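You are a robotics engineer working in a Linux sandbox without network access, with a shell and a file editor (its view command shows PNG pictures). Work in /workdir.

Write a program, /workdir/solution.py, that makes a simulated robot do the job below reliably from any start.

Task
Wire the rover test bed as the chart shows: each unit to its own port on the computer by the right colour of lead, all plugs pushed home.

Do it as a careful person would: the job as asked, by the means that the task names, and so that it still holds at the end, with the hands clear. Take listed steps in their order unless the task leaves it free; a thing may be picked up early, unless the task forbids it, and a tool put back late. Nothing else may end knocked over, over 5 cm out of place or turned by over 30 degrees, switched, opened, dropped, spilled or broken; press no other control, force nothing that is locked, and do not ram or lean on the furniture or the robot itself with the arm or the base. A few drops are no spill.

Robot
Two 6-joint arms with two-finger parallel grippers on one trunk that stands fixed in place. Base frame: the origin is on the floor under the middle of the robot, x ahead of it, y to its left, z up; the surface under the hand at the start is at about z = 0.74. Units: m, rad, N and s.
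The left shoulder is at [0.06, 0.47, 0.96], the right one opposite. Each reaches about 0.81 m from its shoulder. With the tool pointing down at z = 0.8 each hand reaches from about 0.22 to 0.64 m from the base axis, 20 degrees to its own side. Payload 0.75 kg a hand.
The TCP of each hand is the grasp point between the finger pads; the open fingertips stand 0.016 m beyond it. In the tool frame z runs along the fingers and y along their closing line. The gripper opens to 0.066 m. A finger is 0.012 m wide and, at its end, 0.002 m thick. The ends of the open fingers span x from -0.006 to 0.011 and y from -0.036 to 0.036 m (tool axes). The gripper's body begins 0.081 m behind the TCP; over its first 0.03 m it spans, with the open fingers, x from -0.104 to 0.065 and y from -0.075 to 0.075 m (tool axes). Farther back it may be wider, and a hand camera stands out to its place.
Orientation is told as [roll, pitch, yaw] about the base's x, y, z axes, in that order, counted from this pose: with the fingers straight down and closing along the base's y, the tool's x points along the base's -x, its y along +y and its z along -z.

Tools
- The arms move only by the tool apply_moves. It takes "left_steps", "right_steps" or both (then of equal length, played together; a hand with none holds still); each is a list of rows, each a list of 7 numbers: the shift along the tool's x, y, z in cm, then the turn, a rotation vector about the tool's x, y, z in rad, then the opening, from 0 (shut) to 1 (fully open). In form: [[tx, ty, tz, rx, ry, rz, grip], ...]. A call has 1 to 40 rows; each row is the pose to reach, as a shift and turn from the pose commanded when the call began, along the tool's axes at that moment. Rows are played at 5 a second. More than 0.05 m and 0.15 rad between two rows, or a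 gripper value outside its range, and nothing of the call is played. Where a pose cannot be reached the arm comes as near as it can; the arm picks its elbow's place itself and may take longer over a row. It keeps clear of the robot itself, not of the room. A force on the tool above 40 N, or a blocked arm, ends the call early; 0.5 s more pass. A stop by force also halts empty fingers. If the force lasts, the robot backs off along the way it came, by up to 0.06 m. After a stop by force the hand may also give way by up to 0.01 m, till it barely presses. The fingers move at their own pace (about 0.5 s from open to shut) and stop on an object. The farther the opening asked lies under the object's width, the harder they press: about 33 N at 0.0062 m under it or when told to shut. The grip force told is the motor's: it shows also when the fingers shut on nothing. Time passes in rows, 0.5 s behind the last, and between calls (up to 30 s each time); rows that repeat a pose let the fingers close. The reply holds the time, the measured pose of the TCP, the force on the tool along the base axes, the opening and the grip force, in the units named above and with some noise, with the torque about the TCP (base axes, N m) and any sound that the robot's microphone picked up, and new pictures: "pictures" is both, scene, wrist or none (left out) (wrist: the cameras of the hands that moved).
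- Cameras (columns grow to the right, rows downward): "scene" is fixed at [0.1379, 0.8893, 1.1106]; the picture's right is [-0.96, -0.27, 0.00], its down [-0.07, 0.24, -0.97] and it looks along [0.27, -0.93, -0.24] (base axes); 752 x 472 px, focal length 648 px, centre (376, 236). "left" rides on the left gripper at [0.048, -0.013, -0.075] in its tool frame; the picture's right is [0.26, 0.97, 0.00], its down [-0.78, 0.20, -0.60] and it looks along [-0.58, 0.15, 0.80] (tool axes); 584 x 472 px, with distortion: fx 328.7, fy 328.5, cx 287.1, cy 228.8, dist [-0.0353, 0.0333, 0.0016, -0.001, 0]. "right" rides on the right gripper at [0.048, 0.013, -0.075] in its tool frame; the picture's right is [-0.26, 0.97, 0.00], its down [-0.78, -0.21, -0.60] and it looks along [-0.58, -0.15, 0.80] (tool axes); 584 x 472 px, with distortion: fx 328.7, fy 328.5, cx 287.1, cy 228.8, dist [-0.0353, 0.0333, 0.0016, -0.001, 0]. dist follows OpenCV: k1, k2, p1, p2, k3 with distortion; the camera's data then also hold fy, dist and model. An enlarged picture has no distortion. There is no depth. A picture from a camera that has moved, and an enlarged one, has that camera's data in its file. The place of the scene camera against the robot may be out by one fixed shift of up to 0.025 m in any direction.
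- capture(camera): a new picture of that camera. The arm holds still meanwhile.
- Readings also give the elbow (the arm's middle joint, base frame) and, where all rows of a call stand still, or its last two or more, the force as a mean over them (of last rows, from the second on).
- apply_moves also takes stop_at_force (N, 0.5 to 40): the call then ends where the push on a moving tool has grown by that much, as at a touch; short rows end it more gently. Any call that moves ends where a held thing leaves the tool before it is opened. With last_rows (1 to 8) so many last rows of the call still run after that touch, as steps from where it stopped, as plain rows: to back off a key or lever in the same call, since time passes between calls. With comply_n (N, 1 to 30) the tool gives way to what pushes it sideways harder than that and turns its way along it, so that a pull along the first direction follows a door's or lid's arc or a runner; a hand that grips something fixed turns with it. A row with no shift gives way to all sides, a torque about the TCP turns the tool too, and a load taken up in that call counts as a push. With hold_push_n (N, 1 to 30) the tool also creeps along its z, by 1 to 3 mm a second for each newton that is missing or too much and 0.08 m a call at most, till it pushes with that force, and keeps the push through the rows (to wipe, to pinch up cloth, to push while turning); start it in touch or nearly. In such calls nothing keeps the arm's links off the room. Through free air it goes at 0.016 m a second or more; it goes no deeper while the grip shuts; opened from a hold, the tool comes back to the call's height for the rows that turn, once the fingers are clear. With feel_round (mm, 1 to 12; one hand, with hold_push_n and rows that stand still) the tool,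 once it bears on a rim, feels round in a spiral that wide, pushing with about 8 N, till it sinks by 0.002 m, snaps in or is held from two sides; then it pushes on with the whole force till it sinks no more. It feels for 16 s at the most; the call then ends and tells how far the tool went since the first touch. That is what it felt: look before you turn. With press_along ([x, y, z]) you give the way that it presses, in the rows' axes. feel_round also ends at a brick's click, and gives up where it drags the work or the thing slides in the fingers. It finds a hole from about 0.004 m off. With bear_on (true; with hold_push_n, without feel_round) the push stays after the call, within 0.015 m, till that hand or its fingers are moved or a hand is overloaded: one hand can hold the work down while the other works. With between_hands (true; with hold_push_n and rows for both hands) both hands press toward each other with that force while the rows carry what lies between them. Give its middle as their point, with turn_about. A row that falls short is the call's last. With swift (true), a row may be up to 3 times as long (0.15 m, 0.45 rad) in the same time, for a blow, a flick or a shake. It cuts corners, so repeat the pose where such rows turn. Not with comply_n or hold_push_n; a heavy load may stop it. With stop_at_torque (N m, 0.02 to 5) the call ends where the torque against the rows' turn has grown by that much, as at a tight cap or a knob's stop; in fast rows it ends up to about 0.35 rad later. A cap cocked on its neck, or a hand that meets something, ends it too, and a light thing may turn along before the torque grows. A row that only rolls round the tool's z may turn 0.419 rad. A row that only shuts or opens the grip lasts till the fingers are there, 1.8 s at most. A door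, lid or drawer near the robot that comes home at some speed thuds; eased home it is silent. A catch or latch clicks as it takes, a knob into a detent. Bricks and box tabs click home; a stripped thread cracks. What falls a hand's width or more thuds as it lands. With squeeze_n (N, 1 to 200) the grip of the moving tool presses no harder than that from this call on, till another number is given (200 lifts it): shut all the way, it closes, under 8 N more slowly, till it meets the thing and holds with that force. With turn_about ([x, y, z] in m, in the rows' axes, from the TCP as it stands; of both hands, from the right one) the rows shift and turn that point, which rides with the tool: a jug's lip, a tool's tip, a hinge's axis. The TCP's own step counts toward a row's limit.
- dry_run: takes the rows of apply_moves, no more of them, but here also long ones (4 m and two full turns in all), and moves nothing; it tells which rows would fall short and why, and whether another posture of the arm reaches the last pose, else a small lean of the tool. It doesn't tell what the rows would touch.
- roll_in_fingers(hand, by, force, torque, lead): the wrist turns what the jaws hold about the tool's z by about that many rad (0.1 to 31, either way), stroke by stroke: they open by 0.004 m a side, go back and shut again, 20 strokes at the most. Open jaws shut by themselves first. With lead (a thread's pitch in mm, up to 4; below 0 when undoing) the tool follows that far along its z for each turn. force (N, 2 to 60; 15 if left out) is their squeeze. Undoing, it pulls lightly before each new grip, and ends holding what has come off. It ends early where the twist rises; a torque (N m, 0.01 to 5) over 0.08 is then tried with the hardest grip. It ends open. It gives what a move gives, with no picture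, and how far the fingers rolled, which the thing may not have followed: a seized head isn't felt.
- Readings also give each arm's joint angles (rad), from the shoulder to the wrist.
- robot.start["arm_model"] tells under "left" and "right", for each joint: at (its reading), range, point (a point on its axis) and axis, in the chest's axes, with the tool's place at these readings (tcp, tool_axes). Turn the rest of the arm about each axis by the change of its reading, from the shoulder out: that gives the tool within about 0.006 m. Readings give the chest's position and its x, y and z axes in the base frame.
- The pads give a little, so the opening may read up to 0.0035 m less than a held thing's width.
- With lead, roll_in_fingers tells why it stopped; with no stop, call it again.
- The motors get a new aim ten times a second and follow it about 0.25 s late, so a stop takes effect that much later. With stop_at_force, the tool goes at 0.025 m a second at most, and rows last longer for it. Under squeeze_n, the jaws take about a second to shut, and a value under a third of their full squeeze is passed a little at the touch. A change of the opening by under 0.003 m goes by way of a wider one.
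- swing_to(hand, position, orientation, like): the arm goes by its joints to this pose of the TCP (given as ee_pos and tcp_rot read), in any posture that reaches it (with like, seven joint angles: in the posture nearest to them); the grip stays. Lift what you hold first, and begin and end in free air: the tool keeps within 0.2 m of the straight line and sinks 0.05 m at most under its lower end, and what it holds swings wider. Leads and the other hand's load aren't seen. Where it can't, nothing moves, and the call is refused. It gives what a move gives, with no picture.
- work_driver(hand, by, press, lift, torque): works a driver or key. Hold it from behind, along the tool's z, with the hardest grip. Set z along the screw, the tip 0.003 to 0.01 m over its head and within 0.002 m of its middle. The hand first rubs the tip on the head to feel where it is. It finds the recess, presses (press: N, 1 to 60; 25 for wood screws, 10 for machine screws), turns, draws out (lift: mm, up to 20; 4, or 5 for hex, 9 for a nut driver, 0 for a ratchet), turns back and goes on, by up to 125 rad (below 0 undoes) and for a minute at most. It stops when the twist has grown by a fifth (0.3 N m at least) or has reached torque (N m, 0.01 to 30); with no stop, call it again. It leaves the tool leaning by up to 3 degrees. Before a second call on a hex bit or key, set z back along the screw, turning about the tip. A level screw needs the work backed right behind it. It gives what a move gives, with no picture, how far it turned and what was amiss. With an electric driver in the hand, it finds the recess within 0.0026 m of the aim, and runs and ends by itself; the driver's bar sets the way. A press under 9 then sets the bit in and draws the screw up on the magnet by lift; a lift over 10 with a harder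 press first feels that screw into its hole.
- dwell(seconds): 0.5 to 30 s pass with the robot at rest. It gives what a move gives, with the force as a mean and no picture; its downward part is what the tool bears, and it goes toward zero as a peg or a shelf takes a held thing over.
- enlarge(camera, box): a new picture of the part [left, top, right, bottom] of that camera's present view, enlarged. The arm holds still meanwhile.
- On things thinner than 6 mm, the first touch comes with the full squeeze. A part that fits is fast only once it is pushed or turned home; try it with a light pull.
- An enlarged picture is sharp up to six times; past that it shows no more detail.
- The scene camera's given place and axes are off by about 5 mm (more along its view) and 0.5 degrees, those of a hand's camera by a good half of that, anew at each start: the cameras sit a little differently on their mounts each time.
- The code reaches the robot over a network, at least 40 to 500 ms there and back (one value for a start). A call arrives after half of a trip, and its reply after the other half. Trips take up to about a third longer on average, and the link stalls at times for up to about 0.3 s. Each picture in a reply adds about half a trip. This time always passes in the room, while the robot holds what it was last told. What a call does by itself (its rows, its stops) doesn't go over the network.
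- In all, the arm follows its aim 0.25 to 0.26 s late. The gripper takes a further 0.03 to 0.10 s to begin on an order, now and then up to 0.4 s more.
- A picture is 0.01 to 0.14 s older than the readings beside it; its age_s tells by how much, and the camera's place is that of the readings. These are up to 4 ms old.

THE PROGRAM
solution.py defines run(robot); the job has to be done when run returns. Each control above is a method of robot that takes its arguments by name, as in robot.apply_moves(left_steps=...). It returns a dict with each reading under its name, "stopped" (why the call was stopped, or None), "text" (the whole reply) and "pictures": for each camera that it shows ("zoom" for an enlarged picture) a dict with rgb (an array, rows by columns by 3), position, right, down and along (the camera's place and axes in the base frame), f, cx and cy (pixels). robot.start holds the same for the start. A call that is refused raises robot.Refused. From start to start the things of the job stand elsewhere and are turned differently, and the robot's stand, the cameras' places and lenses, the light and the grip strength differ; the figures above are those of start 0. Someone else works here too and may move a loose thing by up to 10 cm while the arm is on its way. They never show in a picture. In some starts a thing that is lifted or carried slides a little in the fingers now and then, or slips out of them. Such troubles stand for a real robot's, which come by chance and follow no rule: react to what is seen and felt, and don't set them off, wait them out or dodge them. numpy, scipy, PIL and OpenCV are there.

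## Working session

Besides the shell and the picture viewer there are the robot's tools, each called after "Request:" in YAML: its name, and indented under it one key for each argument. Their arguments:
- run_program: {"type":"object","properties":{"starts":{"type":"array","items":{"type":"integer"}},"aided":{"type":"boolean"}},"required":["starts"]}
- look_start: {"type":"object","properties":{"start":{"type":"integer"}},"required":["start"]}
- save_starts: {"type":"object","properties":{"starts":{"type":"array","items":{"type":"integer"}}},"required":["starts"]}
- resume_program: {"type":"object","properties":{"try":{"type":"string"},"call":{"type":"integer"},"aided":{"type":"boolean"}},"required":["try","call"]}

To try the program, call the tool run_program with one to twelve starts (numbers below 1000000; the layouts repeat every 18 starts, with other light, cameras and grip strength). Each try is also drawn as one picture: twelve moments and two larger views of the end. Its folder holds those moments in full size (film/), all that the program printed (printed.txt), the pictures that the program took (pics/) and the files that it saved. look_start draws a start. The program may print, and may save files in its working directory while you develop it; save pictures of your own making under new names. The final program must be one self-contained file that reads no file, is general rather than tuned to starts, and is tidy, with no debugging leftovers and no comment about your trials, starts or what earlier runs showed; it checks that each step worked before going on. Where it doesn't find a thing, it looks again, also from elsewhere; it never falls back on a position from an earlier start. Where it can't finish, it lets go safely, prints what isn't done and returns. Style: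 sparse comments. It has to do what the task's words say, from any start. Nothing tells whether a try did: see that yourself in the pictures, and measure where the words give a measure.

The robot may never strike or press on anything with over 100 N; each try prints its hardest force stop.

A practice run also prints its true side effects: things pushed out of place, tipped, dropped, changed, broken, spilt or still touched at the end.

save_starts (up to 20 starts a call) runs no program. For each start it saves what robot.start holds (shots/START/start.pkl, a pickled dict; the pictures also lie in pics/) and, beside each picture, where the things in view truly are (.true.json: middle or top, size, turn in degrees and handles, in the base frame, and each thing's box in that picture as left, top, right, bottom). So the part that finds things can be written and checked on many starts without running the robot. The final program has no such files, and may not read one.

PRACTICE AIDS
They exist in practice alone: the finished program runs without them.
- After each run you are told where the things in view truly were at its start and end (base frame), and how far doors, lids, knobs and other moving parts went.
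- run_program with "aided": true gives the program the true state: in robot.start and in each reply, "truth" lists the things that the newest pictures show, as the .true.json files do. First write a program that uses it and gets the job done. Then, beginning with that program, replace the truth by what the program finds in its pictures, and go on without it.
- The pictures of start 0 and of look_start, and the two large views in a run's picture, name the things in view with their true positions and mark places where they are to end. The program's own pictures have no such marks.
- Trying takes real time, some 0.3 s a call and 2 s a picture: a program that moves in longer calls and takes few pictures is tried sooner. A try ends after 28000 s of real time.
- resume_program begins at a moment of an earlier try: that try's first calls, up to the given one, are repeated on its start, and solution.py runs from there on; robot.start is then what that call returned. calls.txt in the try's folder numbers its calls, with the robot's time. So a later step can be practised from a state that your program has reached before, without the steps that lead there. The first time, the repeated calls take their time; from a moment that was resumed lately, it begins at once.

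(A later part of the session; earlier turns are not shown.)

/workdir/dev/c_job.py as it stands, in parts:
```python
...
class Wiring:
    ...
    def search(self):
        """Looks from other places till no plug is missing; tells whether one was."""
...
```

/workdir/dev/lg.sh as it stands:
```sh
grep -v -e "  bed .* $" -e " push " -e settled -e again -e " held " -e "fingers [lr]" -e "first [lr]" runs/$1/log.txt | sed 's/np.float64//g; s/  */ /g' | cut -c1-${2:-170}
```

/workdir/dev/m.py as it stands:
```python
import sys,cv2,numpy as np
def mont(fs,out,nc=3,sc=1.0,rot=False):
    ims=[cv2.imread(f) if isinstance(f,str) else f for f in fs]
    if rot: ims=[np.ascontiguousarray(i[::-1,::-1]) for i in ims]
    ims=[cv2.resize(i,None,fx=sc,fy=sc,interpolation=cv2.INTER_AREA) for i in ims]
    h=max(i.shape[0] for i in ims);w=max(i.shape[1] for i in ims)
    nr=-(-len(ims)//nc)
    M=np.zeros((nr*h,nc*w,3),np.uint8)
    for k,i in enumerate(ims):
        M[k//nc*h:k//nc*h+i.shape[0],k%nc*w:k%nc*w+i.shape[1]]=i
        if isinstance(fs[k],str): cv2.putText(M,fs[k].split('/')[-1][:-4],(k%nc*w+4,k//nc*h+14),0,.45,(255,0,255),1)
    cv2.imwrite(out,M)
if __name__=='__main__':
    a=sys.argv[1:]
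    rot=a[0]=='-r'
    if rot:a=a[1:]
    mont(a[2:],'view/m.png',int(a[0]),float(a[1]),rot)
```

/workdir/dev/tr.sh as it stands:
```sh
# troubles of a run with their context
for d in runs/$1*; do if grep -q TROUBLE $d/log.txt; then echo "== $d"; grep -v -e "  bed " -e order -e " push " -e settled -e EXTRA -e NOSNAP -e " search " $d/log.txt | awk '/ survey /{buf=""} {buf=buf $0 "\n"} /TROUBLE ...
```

Request:
run_program:
  starts: [34,33,39,25,29,31,44,45,40,18,19,24]

```text
start 34: the program ran to its end; ended at 492 s after 343 calls; force stops 0; side effects: none; picture: runs/019_start34/film.png
truly, at the start (base frame, m): blue lead middle [0.364, -0.125, 0.743]; blue plug middle [0.472, -0.07, 0.747], turned -95.0 degrees; blue plug middle [0.459, -0.199, 0.747], turned -95.0 degrees; red lead middle [0.237, 0.111, 0.741]; red plug middle [0.312, 0.206, 0.747], turned -73.0 degrees; red plug middle [0.354, 0.073, 0.749], turned -76.0 degrees; green lead middle [0.342, -0.343, 0.743]; green plug middle [0.433, -0.265, 0.747], turned -83.0 degrees; green plug middle [0.45, -0.394, 0.747], turned -83.0 degrees; yellow lead middle [0.303, 0.004, 0.743]; yellow plug middle [0.419, 0.036, 0.747], turned -109.0 degrees; yellow plug middle [0.377, -0.087, 0.747], turned -107.0 degrees; wiring chart middle [0.776, 0.093, 0.873], turned -86.0 degrees
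truly, at the end (base frame, m): blue lead middle [0.422, 0.105, 0.76]; blue plug middle [0.522, 0.16, 0.78], turned -90.0 degrees; blue plug middle [0.522, 0.049, 0.78], turned -90.0 degrees; red lead middle [0.447, 0.139, 0.771]; red plug middle [0.521, 0.275, 0.78], turned -90.0 degrees; red plug middle [0.521, 0.003, 0.78], turned -90.0 degrees; green lead middle [0.445, -0.179, 0.77]; green plug middle [0.52, -0.044, 0.78], turned -87.0 degrees; green plug middle [0.52, -0.314, 0.78], turned -92.0 degrees; yellow lead middle [0.422, -0.144, 0.76]; yellow plug middle [0.521, -0.089, 0.78], turned -90.0 degrees; yellow plug middle [0.52, -0.2, 0.78], turned -90.0 degrees
The red plug is not home in BATTERY on the battery.
The green plug is not home in RADIO on the computer.
All eight plugs are home.
8 plugged 977 s real 64 cpu

start 33: the program ran to its end; ended at 914 s after 474 calls; force stops 0; side effects: none; picture: runs/019_start33/film.png
truly, at the start (base frame, m): blue lead middle [0.291, 0.05, 0.744]; blue plug middle [0.407, 0.085, 0.747], turned -106.0 degrees; blue plug middle [0.372, -0.04, 0.747], turned -105.0 degrees; red lead middle [0.404, 0.452, 0.743]; red plug middle [0.502, 0.521, 0.747], turned -88.0 degrees; red plug middle [0.506, 0.391, 0.747], turned -88.0 degrees; green lead middle [0.261, -0.057, 0.743]; green plug middle [0.349, 0.024, 0.747], turned -81.0 degrees; green plug middle [0.371, -0.105, 0.747], turned -81.0 degrees; yellow lead middle [0.348, 0.322, 0.743]; yellow plug middle [0.467, 0.331, 0.747], turned -119.0 degrees; yellow plug middle [0.404, 0.217, 0.747], turned -119.0 degrees
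truly, at the end (base frame, m): blue lead middle [0.469, 0.193, 0.764]; blue plug middle [0.522, 0.198, 0.78], turned -88.0 degrees; blue plug middle [0.522, 0.309, 0.78], turned -87.0 degrees; red lead middle [0.447, 0.287, 0.775]; red plug middle [0.521, 0.425, 0.78], turned -90.0 degrees; red plug middle [0.52, 0.153, 0.78], turned -90.0 degrees; green lead middle [0.457, -0.014, 0.765]; green plug middle [0.52, 0.108, 0.78], turned -92.0 degrees; green plug middle [0.52, -0.164, 0.78], turned -95.0 degrees; yellow lead middle [0.448, 0.048, 0.781]; yellow plug middle [0.521, 0.061, 0.78], turned -91.0 degrees; yellow plug middle [0.52, -0.05, 0.779], turned -91.0 degrees
The green plug is not home in RADIO on the computer.
A step did not work: the plug lay on its side.
A step did not work: the fingers did not close on the blue plug alone.
A step did not work: the fingers did not close on the blue plug alone.
A step did not work: the fingers did not close on the blue plug alone.
All eight plugs are home.
8 plugged 1610 s real 126 cpu

start 39: the program ran to its end; ended at 513 s after 372 calls; force stops 0; side effects: none; picture: runs/019_start39/film.png
truly, at the start (base frame, m): blue lead middle [0.357, 0.023, 0.743]; blue plug middle [0.455, 0.093, 0.747], turned -87.0 degrees; blue plug middle [0.462, -0.037, 0.747], turned -87.0 degrees; red lead middle [0.266, 0.374, 0.743]; red plug middle [0.344, 0.47, 0.747], turned -64.0 degrees; red plug middle [0.368, 0.365, 0.747], turned -57.0 degrees; green lead middle [0.25, -0.004, 0.742]; green plug middle [0.361, 0.04, 0.747], turned -102.0 degrees; green plug middle [0.335, -0.087, 0.747], turned -101.0 degrees; yellow lead middle [0.348, 0.252, 0.743]; yellow plug middle [0.461, 0.302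, 0.747], turned -92.0 degrees; yellow plug middle [0.434, 0.179, 0.747], turned -96.0 degrees; wiring chart middle [0.763, 0.147, 0.873], turned -91.0 degrees
truly, at the end (base frame, m): blue lead middle [0.448, 0.206, 0.765]; blue plug middle [0.522, 0.309, 0.78], turned -88.0 degrees; blue plug middle [0.522, 0.198, 0.78], turned -88.0 degrees; red lead middle [0.447, 0.288, 0.769]; red plug middle [0.52, 0.425, 0.78], turned -89.0 degrees; red plug middle [0.52, 0.153, 0.78], turned -91.0 degrees; green lead middle [0.446, -0.031, 0.768]; green plug middle [0.52, 0.105, 0.78], turned -84.0 degrees; green plug middle [0.52, -0.165, 0.78], turned -91.0 degrees; yellow lead middle [0.444, 0.049, 0.76]; yellow plug middle [0.519, 0.062, 0.78], turned -93.0 degrees; yellow plug middle [0.521, -0.05, 0.78], turned -91.0 degrees
The blue plug is not home in CAMERA on the computer.
All eight plugs are home.
8 plugged 1095 s real 67 cpu

start 25: the program ran to its end; ended at 538 s after 312 calls; force stops 0; side effects: none; picture: runs/019_start25/film.png
truly, at the start (base frame, m): blue lead middle [0.3, -0.064, 0.744]; blue plug middle [0.338, 0.06, 0.747], turned -48.0 degrees; blue plug middle [0.424, -0.069, 0.747], turned -57.0 degrees; red lead middle [0.364, 0.335, 0.743]; red plug middle [0.408, 0.446, 0.747], turned -54.0 degrees; red plug middle [0.483, 0.34, 0.747], turned -54.0 degrees; green lead middle [0.286, -0.067, 0.743]; green plug middle [0.399, -0.023, 0.747], turned -96.0 degrees; green plug middle [0.372, -0.148, 0.747], turned -101.0 degrees; yellow lead middle [0.346, 0.265, 0.744]; yellow plug middle [0.464, 0.279, 0.747], turned -117.0 degrees; yellow plug middle [0.408, 0.162, 0.747], turned -117.0 degrees
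truly, at the end (base frame, m): blue lead middle [0.422, 0.2, 0.76]; blue plug middle [0.522, 0.26, 0.78], turned -90.0 degrees; blue plug middle [0.522, 0.149, 0.78], turned -90.0 degrees; red lead middle [0.447, 0.239, 0.771]; red plug middle [0.521, 0.375, 0.78], turned -90.0 degrees; red plug middle [0.521, 0.103, 0.78], turned -91.0 degrees; green lead middle [0.449, -0.076, 0.763]; green plug middle [0.52, 0.057, 0.78], turned -89.0 degrees; green plug middle [0.52, -0.214, 0.78], turned -93.0 degrees; yellow lead middle [0.422, -0.045, 0.76]; yellow plug middle [0.521, 0.011, 0.78], turned -90.0 degrees; yellow plug middle [0.521, -0.1, 0.78], turned -90.0 degrees
All eight plugs are home.
8 plugged 993 s real 61 cpu

start 29: the program ran to its end; ended at 596 s after 344 calls; force stops 0; side effects: none; picture: runs/019_start29/film.png
truly, at the start (base frame, m): blue lead middle [0.397, -0.046, 0.743]; blue plug middle [0.493, 0.016, 0.747], turned -84.0 degrees; blue plug middle [0.506, -0.114, 0.747], turned -84.0 degrees; red lead middle [0.338, 0.387, 0.743]; red plug middle [0.411, 0.482, 0.747], turned -71.0 degrees; red plug middle [0.454, 0.359, 0.747], turned -71.0 degrees; green lead middle [0.348, -0.223, 0.743]; green plug middle [0.412, -0.122, 0.747], turned -66.0 degrees; green plug middle [0.466, -0.24, 0.747], turned -66.0 degrees; yellow lead middle [0.39, 0.167, 0.743]; yellow plug middle [0.504, 0.205, 0.747], turned -104.0 degrees; yellow plug middle [0.472, 0.079, 0.747], turned -104.0 degrees
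truly, at the end (base frame, m): blue lead middle [0.423, 0.268, 0.761]; blue plug middle [0.522, 0.31, 0.78], turned -90.0 degrees; blue plug middle [0.522, 0.199, 0.78], turned -90.0 degrees; red lead middle [0.446, 0.288, 0.771]; red plug middle [0.521, 0.425, 0.78], turned -89.0 degrees; red plug middle [0.521, 0.153, 0.78], turned -91.0 degrees; green lead middle [0.447, -0.028, 0.77]; green plug middle [0.52, 0.107, 0.78], turned -89.0 degrees; green plug middle [0.52, -0.165, 0.78], turned -91.0 degrees; yellow lead middle [0.422, 0.006, 0.759]; yellow plug middle [0.521, 0.061, 0.78], turned -90.0 degrees; yellow plug middle [0.521, -0.05, 0.78], turned -90.0 degrees
A step did not work: the yellow plug does not lie as it was seen.
The green plug is not home in RADIO on the radio.
All eight plugs are home.
8 plugged 1085 s real 75 cpu

start 31: the program ran to its end; ended at 493 s after 351 calls; force stops 0; side effects: none; picture: runs/019_start31/film.png
truly, at the start (base frame, m): blue lead middle [0.305, 0.046, 0.743]; blue plug middle [0.425, 0.056, 0.747], turned -118.0 degrees; blue plug middle [0.364, -0.059, 0.747], turned -118.0 degrees; red lead middle [0.324, 0.391, 0.743]; red plug middle [0.427, 0.452, 0.747], turned -93.0 degrees; red plug middle [0.422, 0.322, 0.747], turned -93.0 degrees; green lead middle [0.391, -0.156, 0.743]; green plug middle [0.504, -0.116, 0.747], turned -104.0 degrees; green plug middle [0.472, -0.243, 0.747], turned -104.0 degrees; yellow lead middle [0.334, 0.202, 0.743]; yellow plug middle [0.436, 0.265, 0.747], turned -91.0 degrees; yellow plug middle [0.433, 0.135, 0.747], turned -91.0 degrees
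truly, at the end (base frame, m): blue lead middle [0.422, 0.205, 0.761]; blue plug middle [0.522, 0.26, 0.78], turned -90.0 degrees; blue plug middle [0.522, 0.149, 0.78], turned -90.0 degrees; red lead middle [0.446, 0.239, 0.772]; red plug middle [0.52, 0.375, 0.781], turned -90.0 degrees; red plug middle [0.52, 0.104, 0.781], turned -91.0 degrees; green lead middle [0.446, -0.078, 0.765]; green plug middle [0.52, 0.056, 0.78], turned -87.0 degrees; green plug middle [0.52, -0.213, 0.78], turned -95.0 degrees; yellow lead middle [0.422, -0.043, 0.76]; yellow plug middle [0.521, 0.011, 0.78], turned -90.0 degrees; yellow plug middle [0.52, -0.1, 0.78], turned -90.0 degrees
The green plug is not home in RADIO on the radio.
All eight plugs are home.
8 plugged 1012 s real 79 cpu

start 44: the program ran to its end; ended at 778 s after 478 calls; force stops 0; side effects: none; picture: runs/019_start44/film.png
truly, at the start (base frame, m): blue lead middle [0.372, -0.136, 0.743]; blue plug middle [0.448, -0.064, 0.747], turned -71.0 degrees; blue plug middle [0.491, -0.187, 0.747], turned -71.0 degrees; red lead middle [0.261, 0.133, 0.743]; red plug middle [0.338, 0.224, 0.747], turned -73.0 degrees; red plug middle [0.376, 0.099, 0.747], turned -74.0 degrees; green lead middle [0.317, -0.15, 0.744]; green plug middle [0.438, -0.126, 0.747], turned -114.0 degrees; green plug middle [0.384, -0.245, 0.747], turned -114.0 degrees; yellow lead middle [0.265, 0.003, 0.743]; yellow plug middle [0.379, 0.042, 0.747], turned -104.0 degrees; yellow plug middle [0.347, -0.084, 0.747], turned -104.0 degrees
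truly, at the end (base frame, m): blue lead middle [0.421, 0.107, 0.76]; blue plug middle [0.522, 0.159, 0.78], turned -87.0 degrees; blue plug middle [0.522, 0.049, 0.781], turned -90.0 degrees; red lead middle [0.448, 0.139, 0.765]; red plug middle [0.521, 0.275, 0.78], turned -89.0 degrees; red plug middle [0.521, 0.003, 0.78], turned -90.0 degrees; green lead middle [0.448, -0.177, 0.775]; green plug middle [0.52, -0.043, 0.781], turned -90.0 degrees; green plug middle [0.52, -0.315, 0.78], turned -91.0 degrees; yellow lead middle [0.448, -0.121, 0.769]; yellow plug middle [0.52, -0.089, 0.78], turned -90.0 degrees; yellow plug middle [0.52, -0.2, 0.78], turned -90.0 degrees
A step did not work: the arm was stopped on its way.
A step did not work: the fingers did not close on the blue plug alone.
A step did not work: the arm was stopped on its way.
The red plug is not home in POWER on the computer.
All eight plugs are home.
8 plugged 1452 s real 112 cpu

start 45: the program ran to its end; ended at 502 s after 286 calls; force stops 0; side effects: none; picture: runs/019_start45/film.png
truly, at the start (base frame, m): blue lead middle [0.336, -0.146, 0.743]; blue plug middle [0.427, -0.066, 0.747], turned -81.0 degrees; blue plug middle [0.447, -0.194, 0.747], turned -81.0 degrees; red lead middle [0.387, 0.144, 0.744]; red plug middle [0.446, 0.246, 0.747], turned -67.0 degrees; red plug middle [0.511, 0.124, 0.747], turned -68.0 degrees; green lead middle [0.426, -0.44, 0.743]; green plug middle [0.471, -0.329, 0.747], turned -55.0 degrees; green plug middle [0.545, -0.436, 0.747], turned -55.0 degrees; yellow lead middle [0.351, 0.145, 0.743]; yellow plug middle [0.457, 0.193, 0.747], turned -99.0 degrees; yellow plug middle [0.443, 0.064, 0.747], turned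 -99.0 degrees
truly, at the end (base frame, m): blue lead middle [0.422, 0.105, 0.762]; blue plug middle [0.522, 0.16, 0.78], turned -90.0 degrees; blue plug middle [0.522, 0.049, 0.78], turned -90.0 degrees; red lead middle [0.462, 0.122, 0.771]; red plug middle [0.521, 0.274, 0.78], turned -88.0 degrees; red plug middle [0.52, 0.002, 0.78], turned -88.0 degrees; green lead middle [0.448, -0.179, 0.771]; green plug middle [0.52, -0.044, 0.78], turned -88.0 degrees; green plug middle [0.52, -0.315, 0.78], turned -90.0 degrees; yellow lead middle [0.461, -0.088, 0.766]; yellow plug middle [0.521, -0.088, 0.78], turned -92.0 degrees; yellow plug middle [0.521, -0.2, 0.78], turned -91.0 degrees
All eight plugs are home.
8 plugged 956 s real 59 cpu

start 40: the program ran to its end; ended at 633 s after 346 calls; force stops 0; side effects: none; picture: runs/019_start40/film.png
truly, at the start (base frame, m): blue lead middle [0.381, 0.017, 0.743]; blue plug middle [0.487, 0.074, 0.747], turned -94.0 degrees; blue plug middle [0.478, -0.056, 0.747], turned -94.0 degrees; red lead middle [0.345, 0.218, 0.743]; red plug middle [0.432, 0.299, 0.747], turned -80.0 degrees; red plug middle [0.455, 0.171, 0.747], turned -80.0 degrees; green lead middle [0.284, -0.148, 0.743]; green plug middle [0.325, -0.036, 0.747], turned -53.0 degrees; green plug middle [0.403, -0.141, 0.747], turned -53.0 degrees; yellow lead middle [0.277, 0.157, 0.744]; yellow plug middle [0.377, 0.224, 0.747], turned -89.0 degrees; yellow plug middle [0.378, 0.094, 0.747], turned -89.0 degrees
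truly, at the end (base frame, m): blue lead middle [0.422, 0.203, 0.76]; blue plug middle [0.522, 0.26, 0.78], turned -90.0 degrees; blue plug middle [0.522, 0.149, 0.78], turned -90.0 degrees; red lead middle [0.446, 0.239, 0.771]; red plug middle [0.521, 0.375, 0.78], turned -90.0 degrees; red plug middle [0.521, 0.103, 0.78], turned -91.0 degrees; green lead middle [0.445, -0.079, 0.765]; green plug middle [0.52, 0.055, 0.78], turned -85.0 degrees; green plug middle [0.52, -0.214, 0.78], turned -94.0 degrees; yellow lead middle [0.422, -0.043, 0.76]; yellow plug middle [0.521, 0.011, 0.78], turned -90.0 degrees; yellow plug middle [0.521, -0.1, 0.78], turned -90.0 degrees
The green plug is not home in RADIO on the computer.
The red plug is not home in BATTERY on the battery.
All eight plugs are home.
8 plugged 1139 s real 86 cpu

start 18: the program ran to its end; ended at 660 s after 419 calls; force stops 0; side effects: none; picture: runs/019_start18/film.png
truly, at the start (base frame, m): blue lead middle [0.254, -0.024, 0.746]; blue plug middle [0.343, 0.059, 0.747], turned -80.0 degrees; blue plug middle [0.367, -0.069, 0.747], turned -79.0 degrees; red lead middle [0.314, 0.267, 0.743]; red plug middle [0.426, 0.31, 0.747], turned -102.0 degrees; red plug middle [0.399, 0.183, 0.747], turned -102.0 degrees; green lead middle [0.324, -0.081, 0.743]; green plug middle [0.431, -0.028, 0.747], turned -97.0 degrees; green plug middle [0.416, -0.157, 0.747], turned -97.0 degrees; yellow lead middle [0.261, 0.072, 0.743]; yellow plug middle [0.358, 0.142, 0.747], turned -87.0 degrees; yellow plug middle [0.364, 0.012, 0.747], turned -87.0 degrees; wiring chart middle [0.733, 0.111, 0.873], turned -93.0 degrees
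truly, at the end (base frame, m): blue lead middle [0.371, 0.203, 0.76]; blue plug middle [0.472, 0.26, 0.78], turned -90.0 degrees; blue plug middle [0.472, 0.15, 0.78], turned -90.0 degrees; red lead middle [0.398, 0.24, 0.765]; red plug middle [0.47, 0.375, 0.78], turned -89.0 degrees; red plug middle [0.471, 0.103, 0.78], turned -91.0 degrees; green lead middle [0.399, -0.078, 0.764]; green plug middle [0.47, 0.057, 0.78], turned -89.0 degrees; green plug middle [0.47, -0.214, 0.78], turned -91.0 degrees; yellow lead middle [0.379, -0.017, 0.758]; yellow plug middle [0.471, 0.011, 0.78], turned -90.0 degrees; yellow plug middle [0.471, -0.099, 0.78], turned -92.0 degrees
A step did not work: the blue plug is not seen well.
The yellow plug is not home in DRIVE on the computer.
The yellow plug is not home in MOTOR on the motor.
The blue plug is not home in CAMERA on the camera.
All eight plugs are home.
8 plugged 1242 s real 91 cpu

start 19: the program ran to its end; ended at 611 s after 364 calls; force stops 0; side effects: none; picture: runs/019_start19/film.png
truly, at the start (base frame, m): blue lead middle [0.299, -0.106, 0.744]; blue plug middle [0.361, -0.003, 0.747], turned -61.0 degrees; blue plug middle [0.421, -0.118, 0.747], turned -65.0 degrees; red lead middle [0.305, 0.34, 0.743]; red plug middle [0.425, 0.344, 0.747], turned -121.0 degrees; red plug middle [0.358, 0.233, 0.747], turned -121.0 degrees; green lead middle [0.334, -0.118, 0.743]; green plug middle [0.441, -0.055, 0.747], turned -92.0 degrees; green plug middle [0.425, -0.186, 0.747], turned -87.0 degrees; yellow lead middle [0.334, 0.144, 0.743]; yellow plug middle [0.425, 0.23, 0.747], turned -83.0 degrees; yellow plug middle [0.44, 0.101, 0.747], turned -83.0 degrees
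truly, at the end (base frame, m): blue lead middle [0.422, 0.153, 0.761]; blue plug middle [0.522, 0.21, 0.78], turned -90.0 degrees; blue plug middle [0.522, 0.099, 0.78], turned -90.0 degrees; red lead middle [0.448, 0.189, 0.766]; red plug middle [0.521, 0.325, 0.78], turned -90.0 degrees; red plug middle [0.521, 0.053, 0.78], turned -90.0 degrees; green lead middle [0.447, -0.129, 0.771]; green plug middle [0.52, 0.007, 0.78], turned -89.0 degrees; green plug middle [0.52, -0.265, 0.781], turned -90.0 degrees; yellow lead middle [0.423, -0.098, 0.758]; yellow plug middle [0.52, -0.038, 0.779], turned -91.0 degrees; yellow plug middle [0.521, -0.15, 0.78], turned -90.0 degrees
A step did not work: another lead lies between the fingers.
The yellow plug is not home in DRIVE on the computer.
All eight plugs are home.
8 plugged 1134 s real 88 cpu

start 24: the program ran to its end; ended at 406 s after 284 calls; force stops 0; side effects: none; picture: runs/019_start24/film.png
truly, at the start (base frame, m): blue lead middle [0.331, -0.073, 0.743]; blue plug middle [0.417, 0.011, 0.747], turned -79.0 degrees; blue plug middle [0.445, -0.116, 0.747], turned -78.0 degrees; red lead middle [0.343, 0.216, 0.743]; red plug middle [0.438, 0.289, 0.747], turned -85.0 degrees; red plug middle [0.448, 0.159, 0.747], turned -85.0 degrees; green lead middle [0.296, -0.231, 0.743]; green plug middle [0.408, -0.191, 0.747], turned -104.0 degrees; green plug middle [0.377, -0.317, 0.747], turned -104.0 degrees; yellow lead middle [0.279, -0.037, 0.744]; yellow plug middle [0.333, 0.063, 0.747], turned -64.0 degrees; yellow plug middle [0.4, -0.039, 0.747], turned -62.0 degrees; wiring chart middle [0.736, -0.052, 0.873], turned -80.0 degrees
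truly, at the end (base frame, m): blue lead middle [0.372, 0.155, 0.76]; blue plug middle [0.472, 0.21, 0.78], turned -90.0 degrees; blue plug middle [0.472, 0.099, 0.78], turned -90.0 degrees; red lead middle [0.398, 0.188, 0.767]; red plug middle [0.471, 0.325, 0.78], turned -90.0 degrees; red plug middle [0.471, 0.053, 0.78], turned -90.0 degrees; green lead middle [0.395, -0.129, 0.771]; green plug middle [0.47, 0.006, 0.78], turned -87.0 degrees; green plug middle [0.47, -0.264, 0.781], turned -92.0 degrees; yellow lead middle [0.372, -0.095, 0.76]; yellow plug middle [0.471, -0.039, 0.78], turned -90.0 degrees; yellow plug middle [0.471, -0.15, 0.78], turned -90.0 degrees
All eight plugs are home.
8 plugged 835 s real 47 cpu
```

```bash
cd /workdir; cat > dev/ins.py <<'E'
import re,glob,sys,numpy as np
for run in sorted(glob.glob(f'runs/{sys.argv[1]}*')):
    out=[]
    for l in open(run+'/log.txt'):
        m=re.search(r'#(\d+) +inspect (\w+) (\w+) (\d+) ([\d.]+) \[(.*?)\]',l)
        if m: out.append(f"{m[2][:3]}{m[3][0]}:{-float(m[6].split()[0]):.1f}"+('' if float(m[5])>.8 else f'({m[5]})'))
        if ' survey ' in l and out and out[-1]!='|':out.append('|')
    segs=' '.join(out).split('|')
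    print(run[14:],*[s.split()[-1]+' |' for s in segs[:-1]],segs[-1])
E
python3 dev/ins.py 019; python3 dev/pu.py 019 | tail -5 | cut -c1-400; cat dev/pu.py; grep -A40 "inspect BATTERY" runs/019_start34/log.txt | head -24 | cut -c1-150
```

```text
18 DRIl:2.3(0.62) | MOTr:2.9 | CAMl:1.8 |  POWl:0.4 RADl:0.7 CAMl:0.5 DRIl:0.4 MOTr:0.6 CAMl:1.4 BATl:0.6 RADr:0.7
19 DRIr:1.8 |  POWl:0.3 RADl:0.5 CAMl:0.3 DRIr:1.2 MOTr:0.5 CAMl:0.6 BATl:0.5 RADr:0.5
24 POWl:0.5 RADl:1.2 DRIr:0.6 CAMl:0.7 MOTr:0.6 CAMl:0.7 BATl:0.6 RADr:0.9
25 RADl:0.8 POWl:0.6 DRIl:0.6 CAMl:0.5 MOTr:0.6 CAMl:0.9 RADr:1.2 BATl:0.6
29 RADr:2.1 |  POWl:0.7 RADl:0.5 CAMl:0.4 DRIl:0.4 CAMl:1.2 MOTr:0.9 BATl:0.5 RADr:0.8
31 RADr:2.3 |  RADl:1.1 POWl:0.7 CAMl:0.7 DRIl:0.5 CAMl:1.0 MOTr:1.4 BATl:1.5 RADr:1.6
33 RADl:9.5(0.15) |  RADl:0.6 POWl:1.5 DRIl:0.4 CAMl:0.9 MOTr:1.5 CAMl:1.4 RADr:1.5 BATl:0.5
34 BATl:1.6 | RADr:2.2(0.19) |  POWr:0.4 RADr:0.9 DRIr:0.7 CAMl:0.3 MOTr:1.3 CAMl:0.9 RADr:1.2 BATl:0.4
39 CAMl:1.7 |  RADl:1.5 POWl:0.8 DRIl:1.5 CAMl:1.2 CAMl:0.8 MOTr:0.6 RADr:0.7 BATl:0.7
40 RADl:1.9 | BATl:1.8 |  POWl:0.6 RADl:1.5(0.77) CAMl:0.4 DRIl:0.3 CAMl:0.4 MOTr:0.4 RADr:1.3 BATl:0.7
44 POWr:1.7 |  RADr:0.1 POWr:0.4 DRIr:1.3 CAMl:0.9(0.77) MOTr:1.5 CAMl:1.3 BATl:0.9 RADr:0.6
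45 POWl:0.7 RADr:0.7 DRIr:0.8 CAMl:0.5 MOTr:0.7 CAMl:0.6 BATl:0.8 RADr:0.5
rleft027  set(0.5,-0.2) 0:-7.7,0.1,-0.2 1.5:-6.0,0.2,-0.2 4:-4.4,0.3,-0.2 7:-3.6,0.2,-0.1 10:-0.3,0.3,-0.2 13:1.6,0.6,-0.2 SNAP [-23.4, 1.2, 1.0]
bleft133  set(0.1,-0.1) 0:-9.4,-0.6,-0.6 1.5:-7.2,-0.3,-0.5 4:-3.8,-0.1,-0.3 7:-2.5,-0.0,-0.4 10:1.8,0.4,-0.2 SNAP [-16.7, 3.9, -0.1]
bleft033  set(0.4,-0.1) 0:-10.4,0.3,-1.6 1.5:-8.5,0.2,-0.5 4:-3.9,0.5,-0.8 7:-1.9,0.6,-0.8 10:1.9,1.1,-0.4 SNAP [-12.8, 1.9, -4.6]
gright042 set(-0.1,0.4) 0:-6.3,0.1,-0.6 1.5:-4.8,-0.1,-0.7 4:-3.3,-0.2,-0.9 7:-1.8,-0.2,-0.8 10:2.5,-0.6,-0.7 SNAP [-14.5, -6.3, 1.2]
gright024 set(-0.1,-0.5) 0:-6.7,0.8,-0.4 1.5:-5.6,0.6,-0.5 4:-4.3,-0.2,-0.7 7:-2.7,0.0,-0.5 10:1.6,0.0,-0.6 SNAP [-14.7, -0.6, 1.6]
import sys,re,glob
for f in sorted(glob.glob(f'runs/{sys.argv[1]}*/log.txt')):
    print(f);cur='';out=''
    for l in open(f):
        w=l.split()
        if not w: continue
        v=[[float(x) for x in m.split()] for m in re.findall(r'\[([-\d. e+]+)\]',l)]
        if w[0]=='plan': cur=f'{w[1][0]}{w[3]}{w[4][0]}{w[6][:2]}'
        if w[0]=='settled': out=f'{cur:9} set({v[1][1]},{v[1][2]})'
        if w[0]=='again': out+=f' ag({v[0][0]},{v[0][1]},{v[0][2]})'
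        if w[0]=='push': out+=f' {float(w[1]):g}:{v[0][0]},{v[0][1]},{v[0][2]}'+(f' SNAP {v[1]}' if 'snap' in l else '');pushing=1
        elif out and ':' in out: print(out);out=''
        if w[0]=='STOP':print(l[:200])
#102   inspect BATTERY left 72 0.95 [-1.6 -0.  -0.6 -0.4  4.9  0.3]
#103   bed left 3 97 0.78 [-1.4 -0.  -0.8] [ 0.1  0.2 -0. ] 
#104   bed left 3 89 0.70 [-0.8 -0.  -0.4] [-0.   0.1  0. ] 
#105   near [1.0] 113 [ 1.2  0.2 -0.6  1.7  1.5  0.7] [ -0.5 295.2  39.4   1.7   1.5   0.7]
   grip [ 0.5  0.6 -0.8] 16.00 [-6.8  2.5  2.7]
   push 0 [-0.2 -0.1  0.1  0.1  0.4  0.2] [-12.3   4.    6.4] 
   push 4 [ 1.3 -0.4 -0.   0.3  0.2  0. ] [-16.5   3.1   6.2] 
   push 7 [ 1.4 -0.7 -0.1  0.3  0.4 -0.4] [-20.4   5.    7.4] 
   push 10 [ 1.7 -1.  -0.4  0.4  0.2 -0.2] [-27.4   6.3   8.6] 
#106   bed left 1 261 0.82 [-0.7  0.3  0.2] [0.  0.1 0.2] 
#107   bed right 3 184 0.70 [-0.9 -1.8 -2.3] [ 0.2 -0.2  0.1] 
 survey 450.30 []
#108   bed right 3 110 0.34 [0. 0. 0.] [0. 0. 0.] POOR
#109   inspect POWER right 14 0.18 [ 2.   0.1  0.  -0.1 -0.6  2.6]
#110   bed right 3 137 0.43 [0. 0. 0.] [0. 0. 0.] POOR
#111   inspect RADIO right 14 0.19 [-2.2 -0.2 -0.1 -0.5 -2.7  4. ]
#112   bed right 1 170 0.85 [-0.9  0.4 -0.2] [-0.   0.1  0. ] 
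#113   bed right 3 129 0.79 [-0.3  0.  -0.1] [-0.  0. -0.] 
#114   near [1.0] 109 [ 3.  -0.4 -0.7 -0.2  0.1  1.8] [  0.8 -23.4  39.3  -0.2   0.1   1.8]
   grip [-0.3 -1.6 -1.8] 16.00 [ 4.5  4.8 -0.4]
   push 0 [ 0.9  0.  -0.  -0.2  0.6 -0.1] [-9.4 -9.9  1.5] 
   push 4 [ 1.3  0.5 -0.2 -0.3  0.1  0.3] [-4.6  3.8  2.8] 
   push 7 [ 1.4  0.5 -0.1 -0.2  0.1  0.2] [-16.8  -8.8   0.4] 
   push 10 [ 1.5  0.6 -0.1 -0.4 -0.1  0.3] [-19.   -4.2  -0.3] 
```

```bash
cd /workdir; python3 dev/m.py 3 0.9 runs/019_start34/dbg/{107,108,110}.jpg runs/019_start33/dbg/$(grep -m1 "inspect RADIO" runs/019_start33/log.txt | awk '{printf "%03d",substr($1,2)}').jpg runs/019_start18/dbg/$(grep -m1 "inspect DRIVE" runs/019_start18/log.txt | awk '{printf "%03d",substr($1,2)}').jpg runs/019_start33/film/11*; sh dev/lg.sh 019_start33 140 | grep -v -e order -e hover -e near -e inspect -e search -e "no bed"
```

```text
 survey 41.40 r(-19,394,6) r(-14,259,-6) b(-151,-174,-20) b(-117,-52,-22) y(-54,195,-26) y(-118,79,-28) g(-151,-230,15) g(-172,-104,11) []
 plan green -295 right 0.00 lean 33 twist 0 (-151,-230,15) None 
 grip [-0.1 -1.1 -2.1] 16.00 [2.7 4.6 0.2]
 tow -295.00 (-172,-104,11) 0.00
 survey 99.10 r(-21,392,2) r(-15,262,3) b(-150,-175,-21) b(-118,-49,-22) y(-119,81,-28) y(-55,197,-25) g(-177,-90,54) []
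 plan green -23 left 0.07 lean 30 twist 0 (-177,-90,54) None 
 parting 0 [4.0, 4.0, 4.0, 4.0, 4.0]
 grip [0.4 1.2 0.9] 15.80 [ 1.2 -5.5 4. ]
#21 caught [0 0 0]
 survey 155.20 r(-18,396,9) r(-22,248,-2) b(-110,-34,-4) b(-130,-151,-120) y(-117,79,-29) y(-54,196,-25) []
 plan yellow -180 left 14.03 lean 18 twist 0 (-117,79,-29) (-159,-103,-64) 
 grip [-1. -0.7 0.8] 16.00 [-4.4 2.1 1.4]
 survey 193.30 r(-19,394,6) r(-20,249,-8) b(-114,-14,53) b(-118,-197,-99) y(-164,-103,-65) y(-57,188,23) []
 plan yellow -180 left 1.68 lean 24 twist 0 (-57,188,23) (-62,184,16) 
 grip [-0.7 0.8 -0.9] 16.00 [-3.3 1. 0.7]
 survey 231.20 r(-19,394,6) r(-19,253,5) b(-112,-13,53) b(-116,-196,-99) y(-162,-102,-65) y(-59,183,16) []
 plan yellow -180 left 1.69 lean 18 twist 0 (-59,183,16) (-86,120,-1) 
 grip [-1. -0.6 -0.6] 15.80 [-4. 1.9 2.1]
 survey 268.30 r(-18,396,8) r(-18,255,5) b(-113,-12,56) b(-116,-195,-99) y(-162,-102,-65) y(-86,119,-5) []
 plan yellow -180 left 5.59 lean 18 twist 0 (-162,-102,-65) (-62,-156,-25) 
 parting 0 [4.0, 4.0, 4.0, 4.0, 0.0]
 grip [ 0.4 -0.6 -0.5] 15.80 [-2.4 4.4 1.1]
#42 caught [0 0 0]
 survey 311.60 r(-20,392,2) r(-18,256,5) b(-107,-32,86) b(-107,-218,-113) y(-61,-158,-32) y(-88,120,41) []
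 plan yellow -180 right 1.71 lean 33 twist 20 (-61,-158,-32) None 
 parting 0 [4.0, 4.0, 4.0, 4.0, 4.0]
 grip [-1. 0.6 -0.2] 16.00 [-3. -5.7 1.4]
#47 caught [0 0 0]
 tow -180.00 (-93,115,54) 0.00
 survey 370.90 r(-17,390,0) r(-15,263,3) b(-107,-63,106) b(-109,-216,-119) y(-94,107,66) []
 plan blue 69 left 22.45 lean 11 twist 180 (-95,-107,111) (-235,-193,84) CABLE ASIDE
 cable 18 -0.12 -4.31
 grip [2.4 0.3 1.1] 2.90 [ 1.6 -1.9 5. ]
 drawn 2.90 [0.1 8.4 1.8]
 survey 410.40 r(-20,392,1) r(-13,266,4) b(-144,-258,-60) b(-222,-134,128) y(-174,-66,40) g(-92,-99,26) []
 plan yellow -69 left 0.00 lean 33 twist 0 (-174,-66,40) None 
 grip [ 0.4 0.8 -0.7] 15.80 [-0.6 2.2 3.5]
 survey 466.30 r(-19,391,1) r(-14,263,4) b(-145,-259,-60) b(-223,-135,129) g(-92,-100,23) []
 plan green -23 left 0.00 lean 33 twist 0 (-92,-100,23) None 
 parting 0 [4.0, 4.0, 4.0, 4.0, 4.0]
 grip [ 0.6 0.3 -0.2] 15.80 [-5. 7.8 2.1]
#69 caught [0 0 0]
 survey 521.10 r(-19,392,2) r(-15,262,5) b(-219,-149,160) b(-148,-257,-72) []
 plan blue 180 left 0.33 lean 27 twist 0 (-148,-257,-72) None 
#76 bed left 1 11 0.85 [0. 0. 0.] [0. 0. 0.] POOR
 grip [-0.4 1.2 -0.9] 15.80 [-6.6 10.3 2.3]
 tow 255.00 (-167,-37,-123) 0.80
 survey 575.20 r(-19,391,1) r(-15,262,5) b(-20,70,68) []
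 plan blue 69 left 5.39 lean 18 twist -30 (-20,70,68) (-63,83,-30) 
 grip [-3.7 -9.8 3.8] 12.80 [-0.6 -3.3 5.2]
 TROUBLE the plug lay on its side
 survey 613.60 r(-19,395,7) r(-15,262,5) b(-84,81,63) []
 plan blue 69 left 0.00 lean 33 twist 0 (-84,81,63) None 
 grip [ 0.2 -0.6 0.7] 20.60 [-0.2 -0.9 1.6]
 TROUBLE the fingers did not close on the blue plug alone
 survey 640.90 r(-19,395,7) r(-14,261,-0) b(-84,80,62) []
 plan blue 69 left 0.00 lean 33 twist 0 (-84,80,62) None 
 grip [-0.4 -1.2 0.3] 20.60 [-1.3 -1.8 3.7]
 TROUBLE the fingers did not close on the blue plug alone
 survey 668.40 r(-19,392,2) r(-14,261,0) b(-83,79,58) []
 plan blue 69 left 0.00 lean 33 twist 0 (-83,79,58) None 
 grip [-0.1 0.6 -0.5] 20.40 [ 0.6 -0.2 0.7]
 TROUBLE the fingers did not close on the blue plug alone
 survey 699.90 r(-19,394,7) r(-14,261,-0) b(-83,76,58) []
 plan blue 69 left 8.80 lean 11 twist 180 (-106,35,118) (-171,-19,91) CABLE 
 cable 33 -0.07 3.95
 grip [1.8 1. 2.6] 0.80 [ 1.8 3.9 14.3]
 drawn 0.80 [ 6.6 -3. -3.4]
 survey 729.50 r(-19,391,1) r(-14,262,5) b(-155,26,105) []
 plan blue 69 left 0.49 lean 30 twist 0 (-155,26,105) None 
 grip [-0. -0.1 0.7] 16.00 [ 6.4 -8.3 -0.9]
 survey 785.40 r(-19,391,1) r(-15,262,5) []
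 plan red 23 left 0.64 lean 42 twist 0 (-15,262,5) None 
 grip [ 0.8 0.8 -0. ] 16.00 [-5. 1.4 3.1]
 tow 23.00 (-51,324,67) 0.60
 survey 833.80 ['red']
 plan red 295 left 0.97 lean 45 twist 0 (-64,254,37) None 
 grip [ 0.7 0.1 -0.4] 16.00 [-3.3 2.2 2.8]
 survey 895.60 []
```

View /workdir/view/m.png

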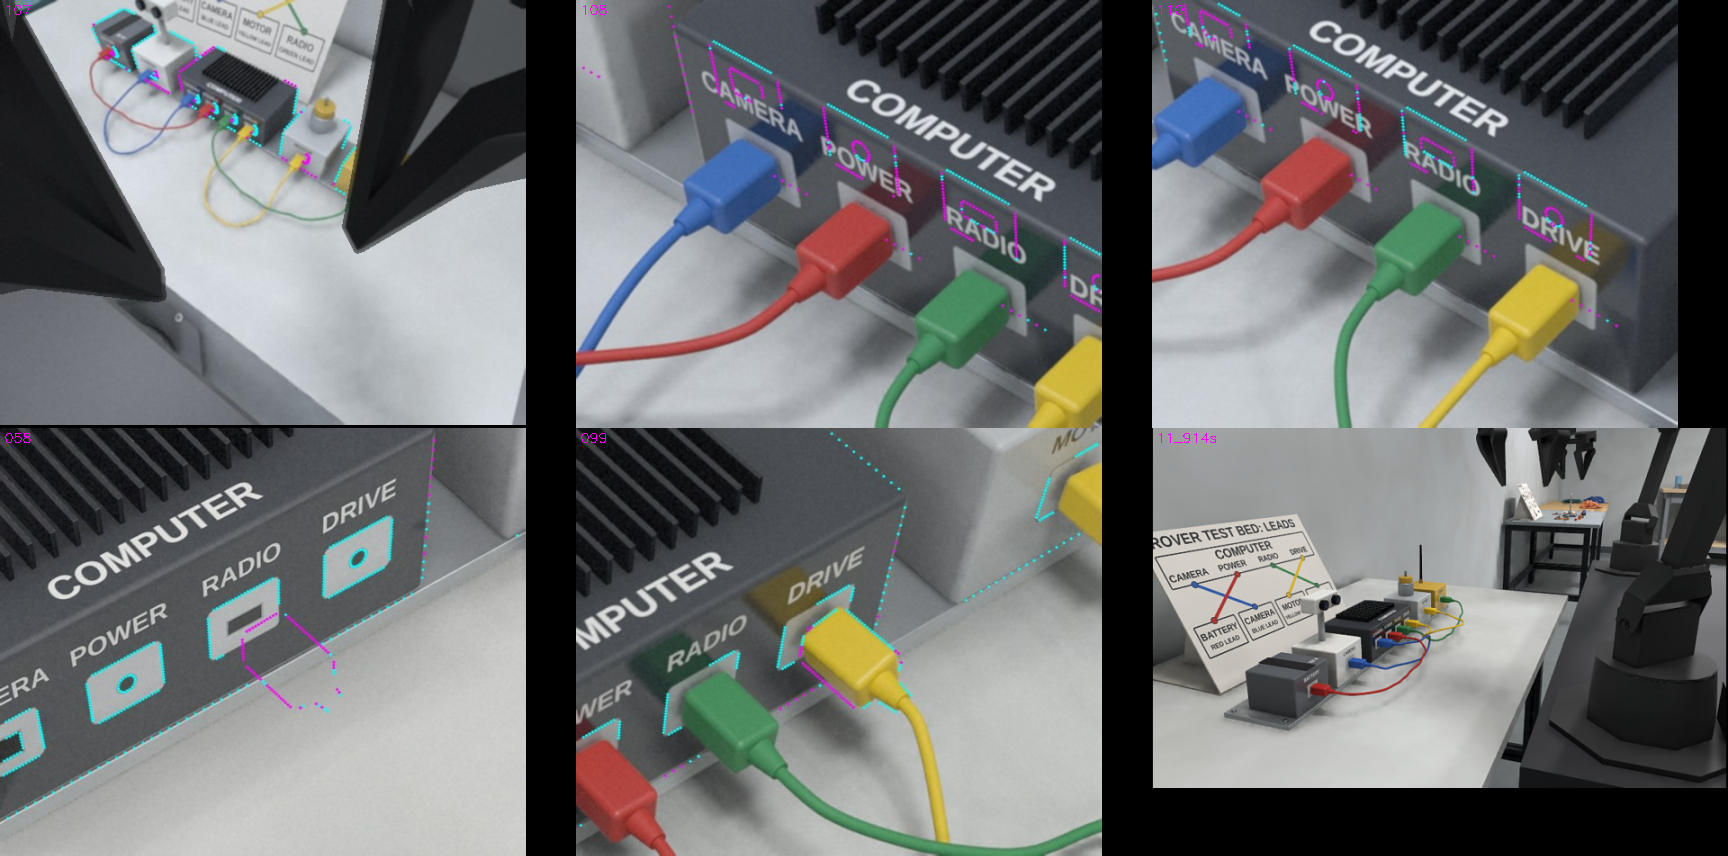

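```bash
cd /workdir; sh dev/tr.sh 019 170 | grep -v survey | cut -c1-170
```

```text
== runs/019_start18
 plan blue 180 left 0.09 lean 30 twist 0 (-87,-41,36) None 
 hover [ 1.7 1.5 0.2 3.3 -0.3 -6.3]
 parting 6 [4.0, 4.0, 1.3, 0.0, 0.0]
#50 near [0.2, 0.25, 0.22, 0.28, 0.34, 0.27, 0.3] 38 [ 2.9 -14.9 -13.6 -57. 8.7 -18.4] [-77.4 -49.9 -8.2 -53.5 -4. 9.8]
 TROUBLE the blue plug is not seen well
== runs/019_start19
 plan blue 69 left 2.76 lean 27 twist -20 (-129,-72,-90) None 
#51 no bed
 hover [ 2.3 -1. -0.4 -4.6 2.8 5.2]
 parting 0 [3.6, 3.8, 2.6, 1.7, 1.0]
#52 near [0.96] 86 [ 7.5 10.5 -0.7 -2.9 3.1 19.2] [-119.1 -80.6 6.4 2.1 4.3 -65.2]
 grip [-1.2 -1.3 0.3] 16.00 [ 1.5 -2.3 3.2]
#53 caught [0 1 0]
 TROUBLE another lead lies between the fingers
== runs/019_start29
 plan yellow -180 right 5.60 lean 45 twist 30 (-49,-54,-14) None 
 hover [ 0.6 -0.5 0.1 4.6 0.4 -0.7]
 plan yellow -180 left 2.34 lean 30 twist 0 (-48,-54,-15) (-65,-220,-45) 
 TROUBLE the yellow plug does not lie as it was seen
== runs/019_start33
 plan blue 69 left 5.39 lean 18 twist -30 (-20,70,68) (-63,83,-30) 
 hover [ 4.9 2.5 0.7 5.2 1.3 -8.4]
#85 near [0.75, 0.75, 0.61, 0.7, 1.0, 0.81, 1.0] 106 [ -3.9 -1.1 1.2 -74.2 8.9 3.7] [-21.7 71.7 8.5 -69.1 -25.3 58.5]
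 grip [-3.7 -9.8 3.8] 12.80 [-0.6 -3.3 5.2]
 TROUBLE the plug lay on its side
 plan blue 69 left 0.00 lean 33 twist 0 (-84,81,63) None 
 hover [ 3.5 5.6 1.7 -7.2 4.6 2.2]
#89 near [0.62, 0.61, 0.69, 0.92, 0.79, 0.92, 0.78] 93 [ 0. -0.7 0.6 42.2 -4.2 2.2] [-87.3 86. 9.4 32.1 19. 64.3]
 grip [ 0.2 -0.6 0.7] 20.60 [-0.2 -0.9 1.6]
 TROUBLE the fingers did not close on the blue plug alone
 plan blue 69 left 0.00 lean 33 twist 0 (-84,80,62) None 
 hover [ 3.2 5.5 2.4 -7. 5. 1.6]
#93 near [0.7, 0.69, 0.75, 0.98, 0.72, 0.98, 0.76] 97 [ 0.2 -0.5 -0. 44.7 -4.6 3.3] [-86.8 84.8 9.3 34.8 20.5 63.2]
 grip [-0.4 -1.2 0.3] 20.60 [-1.3 -1.8 3.7]
 TROUBLE the fingers did not close on the blue plug alone
 plan blue 69 left 0.00 lean 33 twist 0 (-83,79,58) None 
 hover [ 0.2 6.7 3. -12.1 3.8 6.2]
#97 near [0.7, 0.71, 0.73, 0.98, 0.74, 0.98, 0.91] 99 [ 2.9 0.1 -0.7 50.8 -6.4 2.9] [-87.1 84.8 9.1 36.1 21.3 62.8]
 grip [-0.1 0.6 -0.5] 20.40 [ 0.6 -0.2 0.7]
 TROUBLE the fingers did not close on the blue plug alone
== runs/019_start44
 plan yellow -180 right 0.00 lean 33 twist 0 (-175,-68,-14) None 
 hover [ 0.9 0.1 0.2 -0.4 3. -0.9]
 parting 6 [4.0, 4.0, 1.9, 2.4, 0.0]
#14 near [0.98] 84 [ 0.4 0.2 -0.5 1.1 -1. 0.8] [-173.8 -67.7 6.5 0.3 0.1 -13.9]
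 grip [-0.4 0.8 -0. ] 16.30 [-2.6 -3. 4.3]
#15 caught [0 0 0]
 tow -180.00 (-141,59,-12) 0.04
 STOP stopped in row 10 (right hand): the held thing left the tool; the commanded pose is now the measured one []
 TROUBLE the arm was stopped on its way
 plan blue 180 left 4.45 lean 39 twist -30 (-74,-40,18) None 
 hover [-1.4 0.2 1.1 -6.1 1.4 -0.7]
 parting 0 [0.0, 0.0, 0.0, 0.0, 0.0]
#42 near [1.0] 102 [ 2.2 -1.7 -0.8 -0.4 -1.3 0.8] [-72.7 -41.4 6.4 -0.3 -0.6 18.5]
 grip [ 0.5 -0.2 -0.6] 6.40 [-2. 2.7 1.5]
 TROUBLE the fingers did not close on the blue plug alone
 plan red 23 left 0.59 lean 45 twist 0 (-144,117,-44) None 
 STOP None ["left hand out of reach, approached as far as the arm can: row 17 (row 17: the arm can't take that pose from this posture; short by 0.019 m and 0.052 rad)"]
 TROUBLE the arm was stopped on its way
```

```bash
cd /workdir; for d in runs/019*; do grep -B2 " survey " $d/log.txt | grep " bed " | sed "s|^|${d#runs/019_} |; s/[][]/ /g"; done | awk '{n++; if ($8*$8+$9*$9+$10*$10>6) print} END{print n}' | sed 's/  */ /g' | cut -c1-80; for d in runs/01[89]*; do awk '/ plan /{t=$9; s=1} / grip /{w=$0} / held /{if(s&&(t>=20||t<=-20)){print t, $0}; s=0}' $d/log.txt; done | sed 's/[][]/ /g' | awk '{printf "%s:%s,%s ",$1,$6,$8}'; python3 dev/m.py 3 0.8 runs/019_start18/dbg/0{49,50}.jpg runs/019_start33/dbg/0{85,93}.jpg runs/019_start44/dbg/042.jpg runs/019_start19/dbg/053.jpg
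```

```text
start18 #10 bed right 1 438 0.82 -2.1 1.8 0.6 0.5 0.4 0.3 
start18 #32 bed right 1 378 0.82 -6.4 -7.9 6.4 0. 0.8 -0.1 
start18 #85 bed right 3 94 0.69 -1.9 3.6 -1.8 0.8 0.6 -0.6 
start18 #119 bed right 3 101 0.66 -1.6 3.5 -1.3 0.8 0.6 -0.3 
start19 #9 bed left 3 347 0.73 0.4 -1.4 2.2 -0.6 -0.4 -0.3 
start25 #19 bed right 3 388 0.77 -4.4 -0.2 -3.2 0.3 -1. 0. 
start33 #9 bed left 1 371 0.82 0.4 -1.2 2.3 -0.4 -0.3 -0.3 
start34 #10 bed left 3 418 0.79 -1.3 -2. 1.3 -0.9 -0. -0.4 
start34 #107 bed right 3 184 0.70 -0.9 -1.8 -2.3 0.2 -0.2 0.1 
start39 #9 bed left 1 381 0.80 -1.1 -1.3 2.3 -0.5 0. -0.2 
start40 #18 bed right 3 410 0.80 2.1 -0.4 1.4 0.4 0. 0.2 
start40 #26 bed right 3 374 0.79 -2.6 -0. -1.7 0.1 -0.5 0.1 
303
-20:-14.7,2.3 40:-25.2,-1.2 -20:-17.9,-1.3 20:-14.9,2.3 -20:-13.3,0.7 40:-26.3,1. 40:-17.5,-4.8 -20:-14.3,-1.2 -20:-16.,5.5 40:-18.7,-10. -20:-18.3,0.6 20:-15.1,-0.2 -40:-18.3,1.4 20:-15.2,-1.2 -20:-18.9,1.2 20:-16.8,0.6 20:-15.4,2.5 -20:-13.8,0.9 20:-12.5,0.7 20:-14.7,1.5 -20:-14.4,1.6 -20:-14.9,1.6 30:-12.7,0.3 -20:-14.8,2. 20:-14.5,0.1 20:-16.3,2. 20:-14.4,2.9 20:-14.5,0.1 -20:-14.3,0.3 
```

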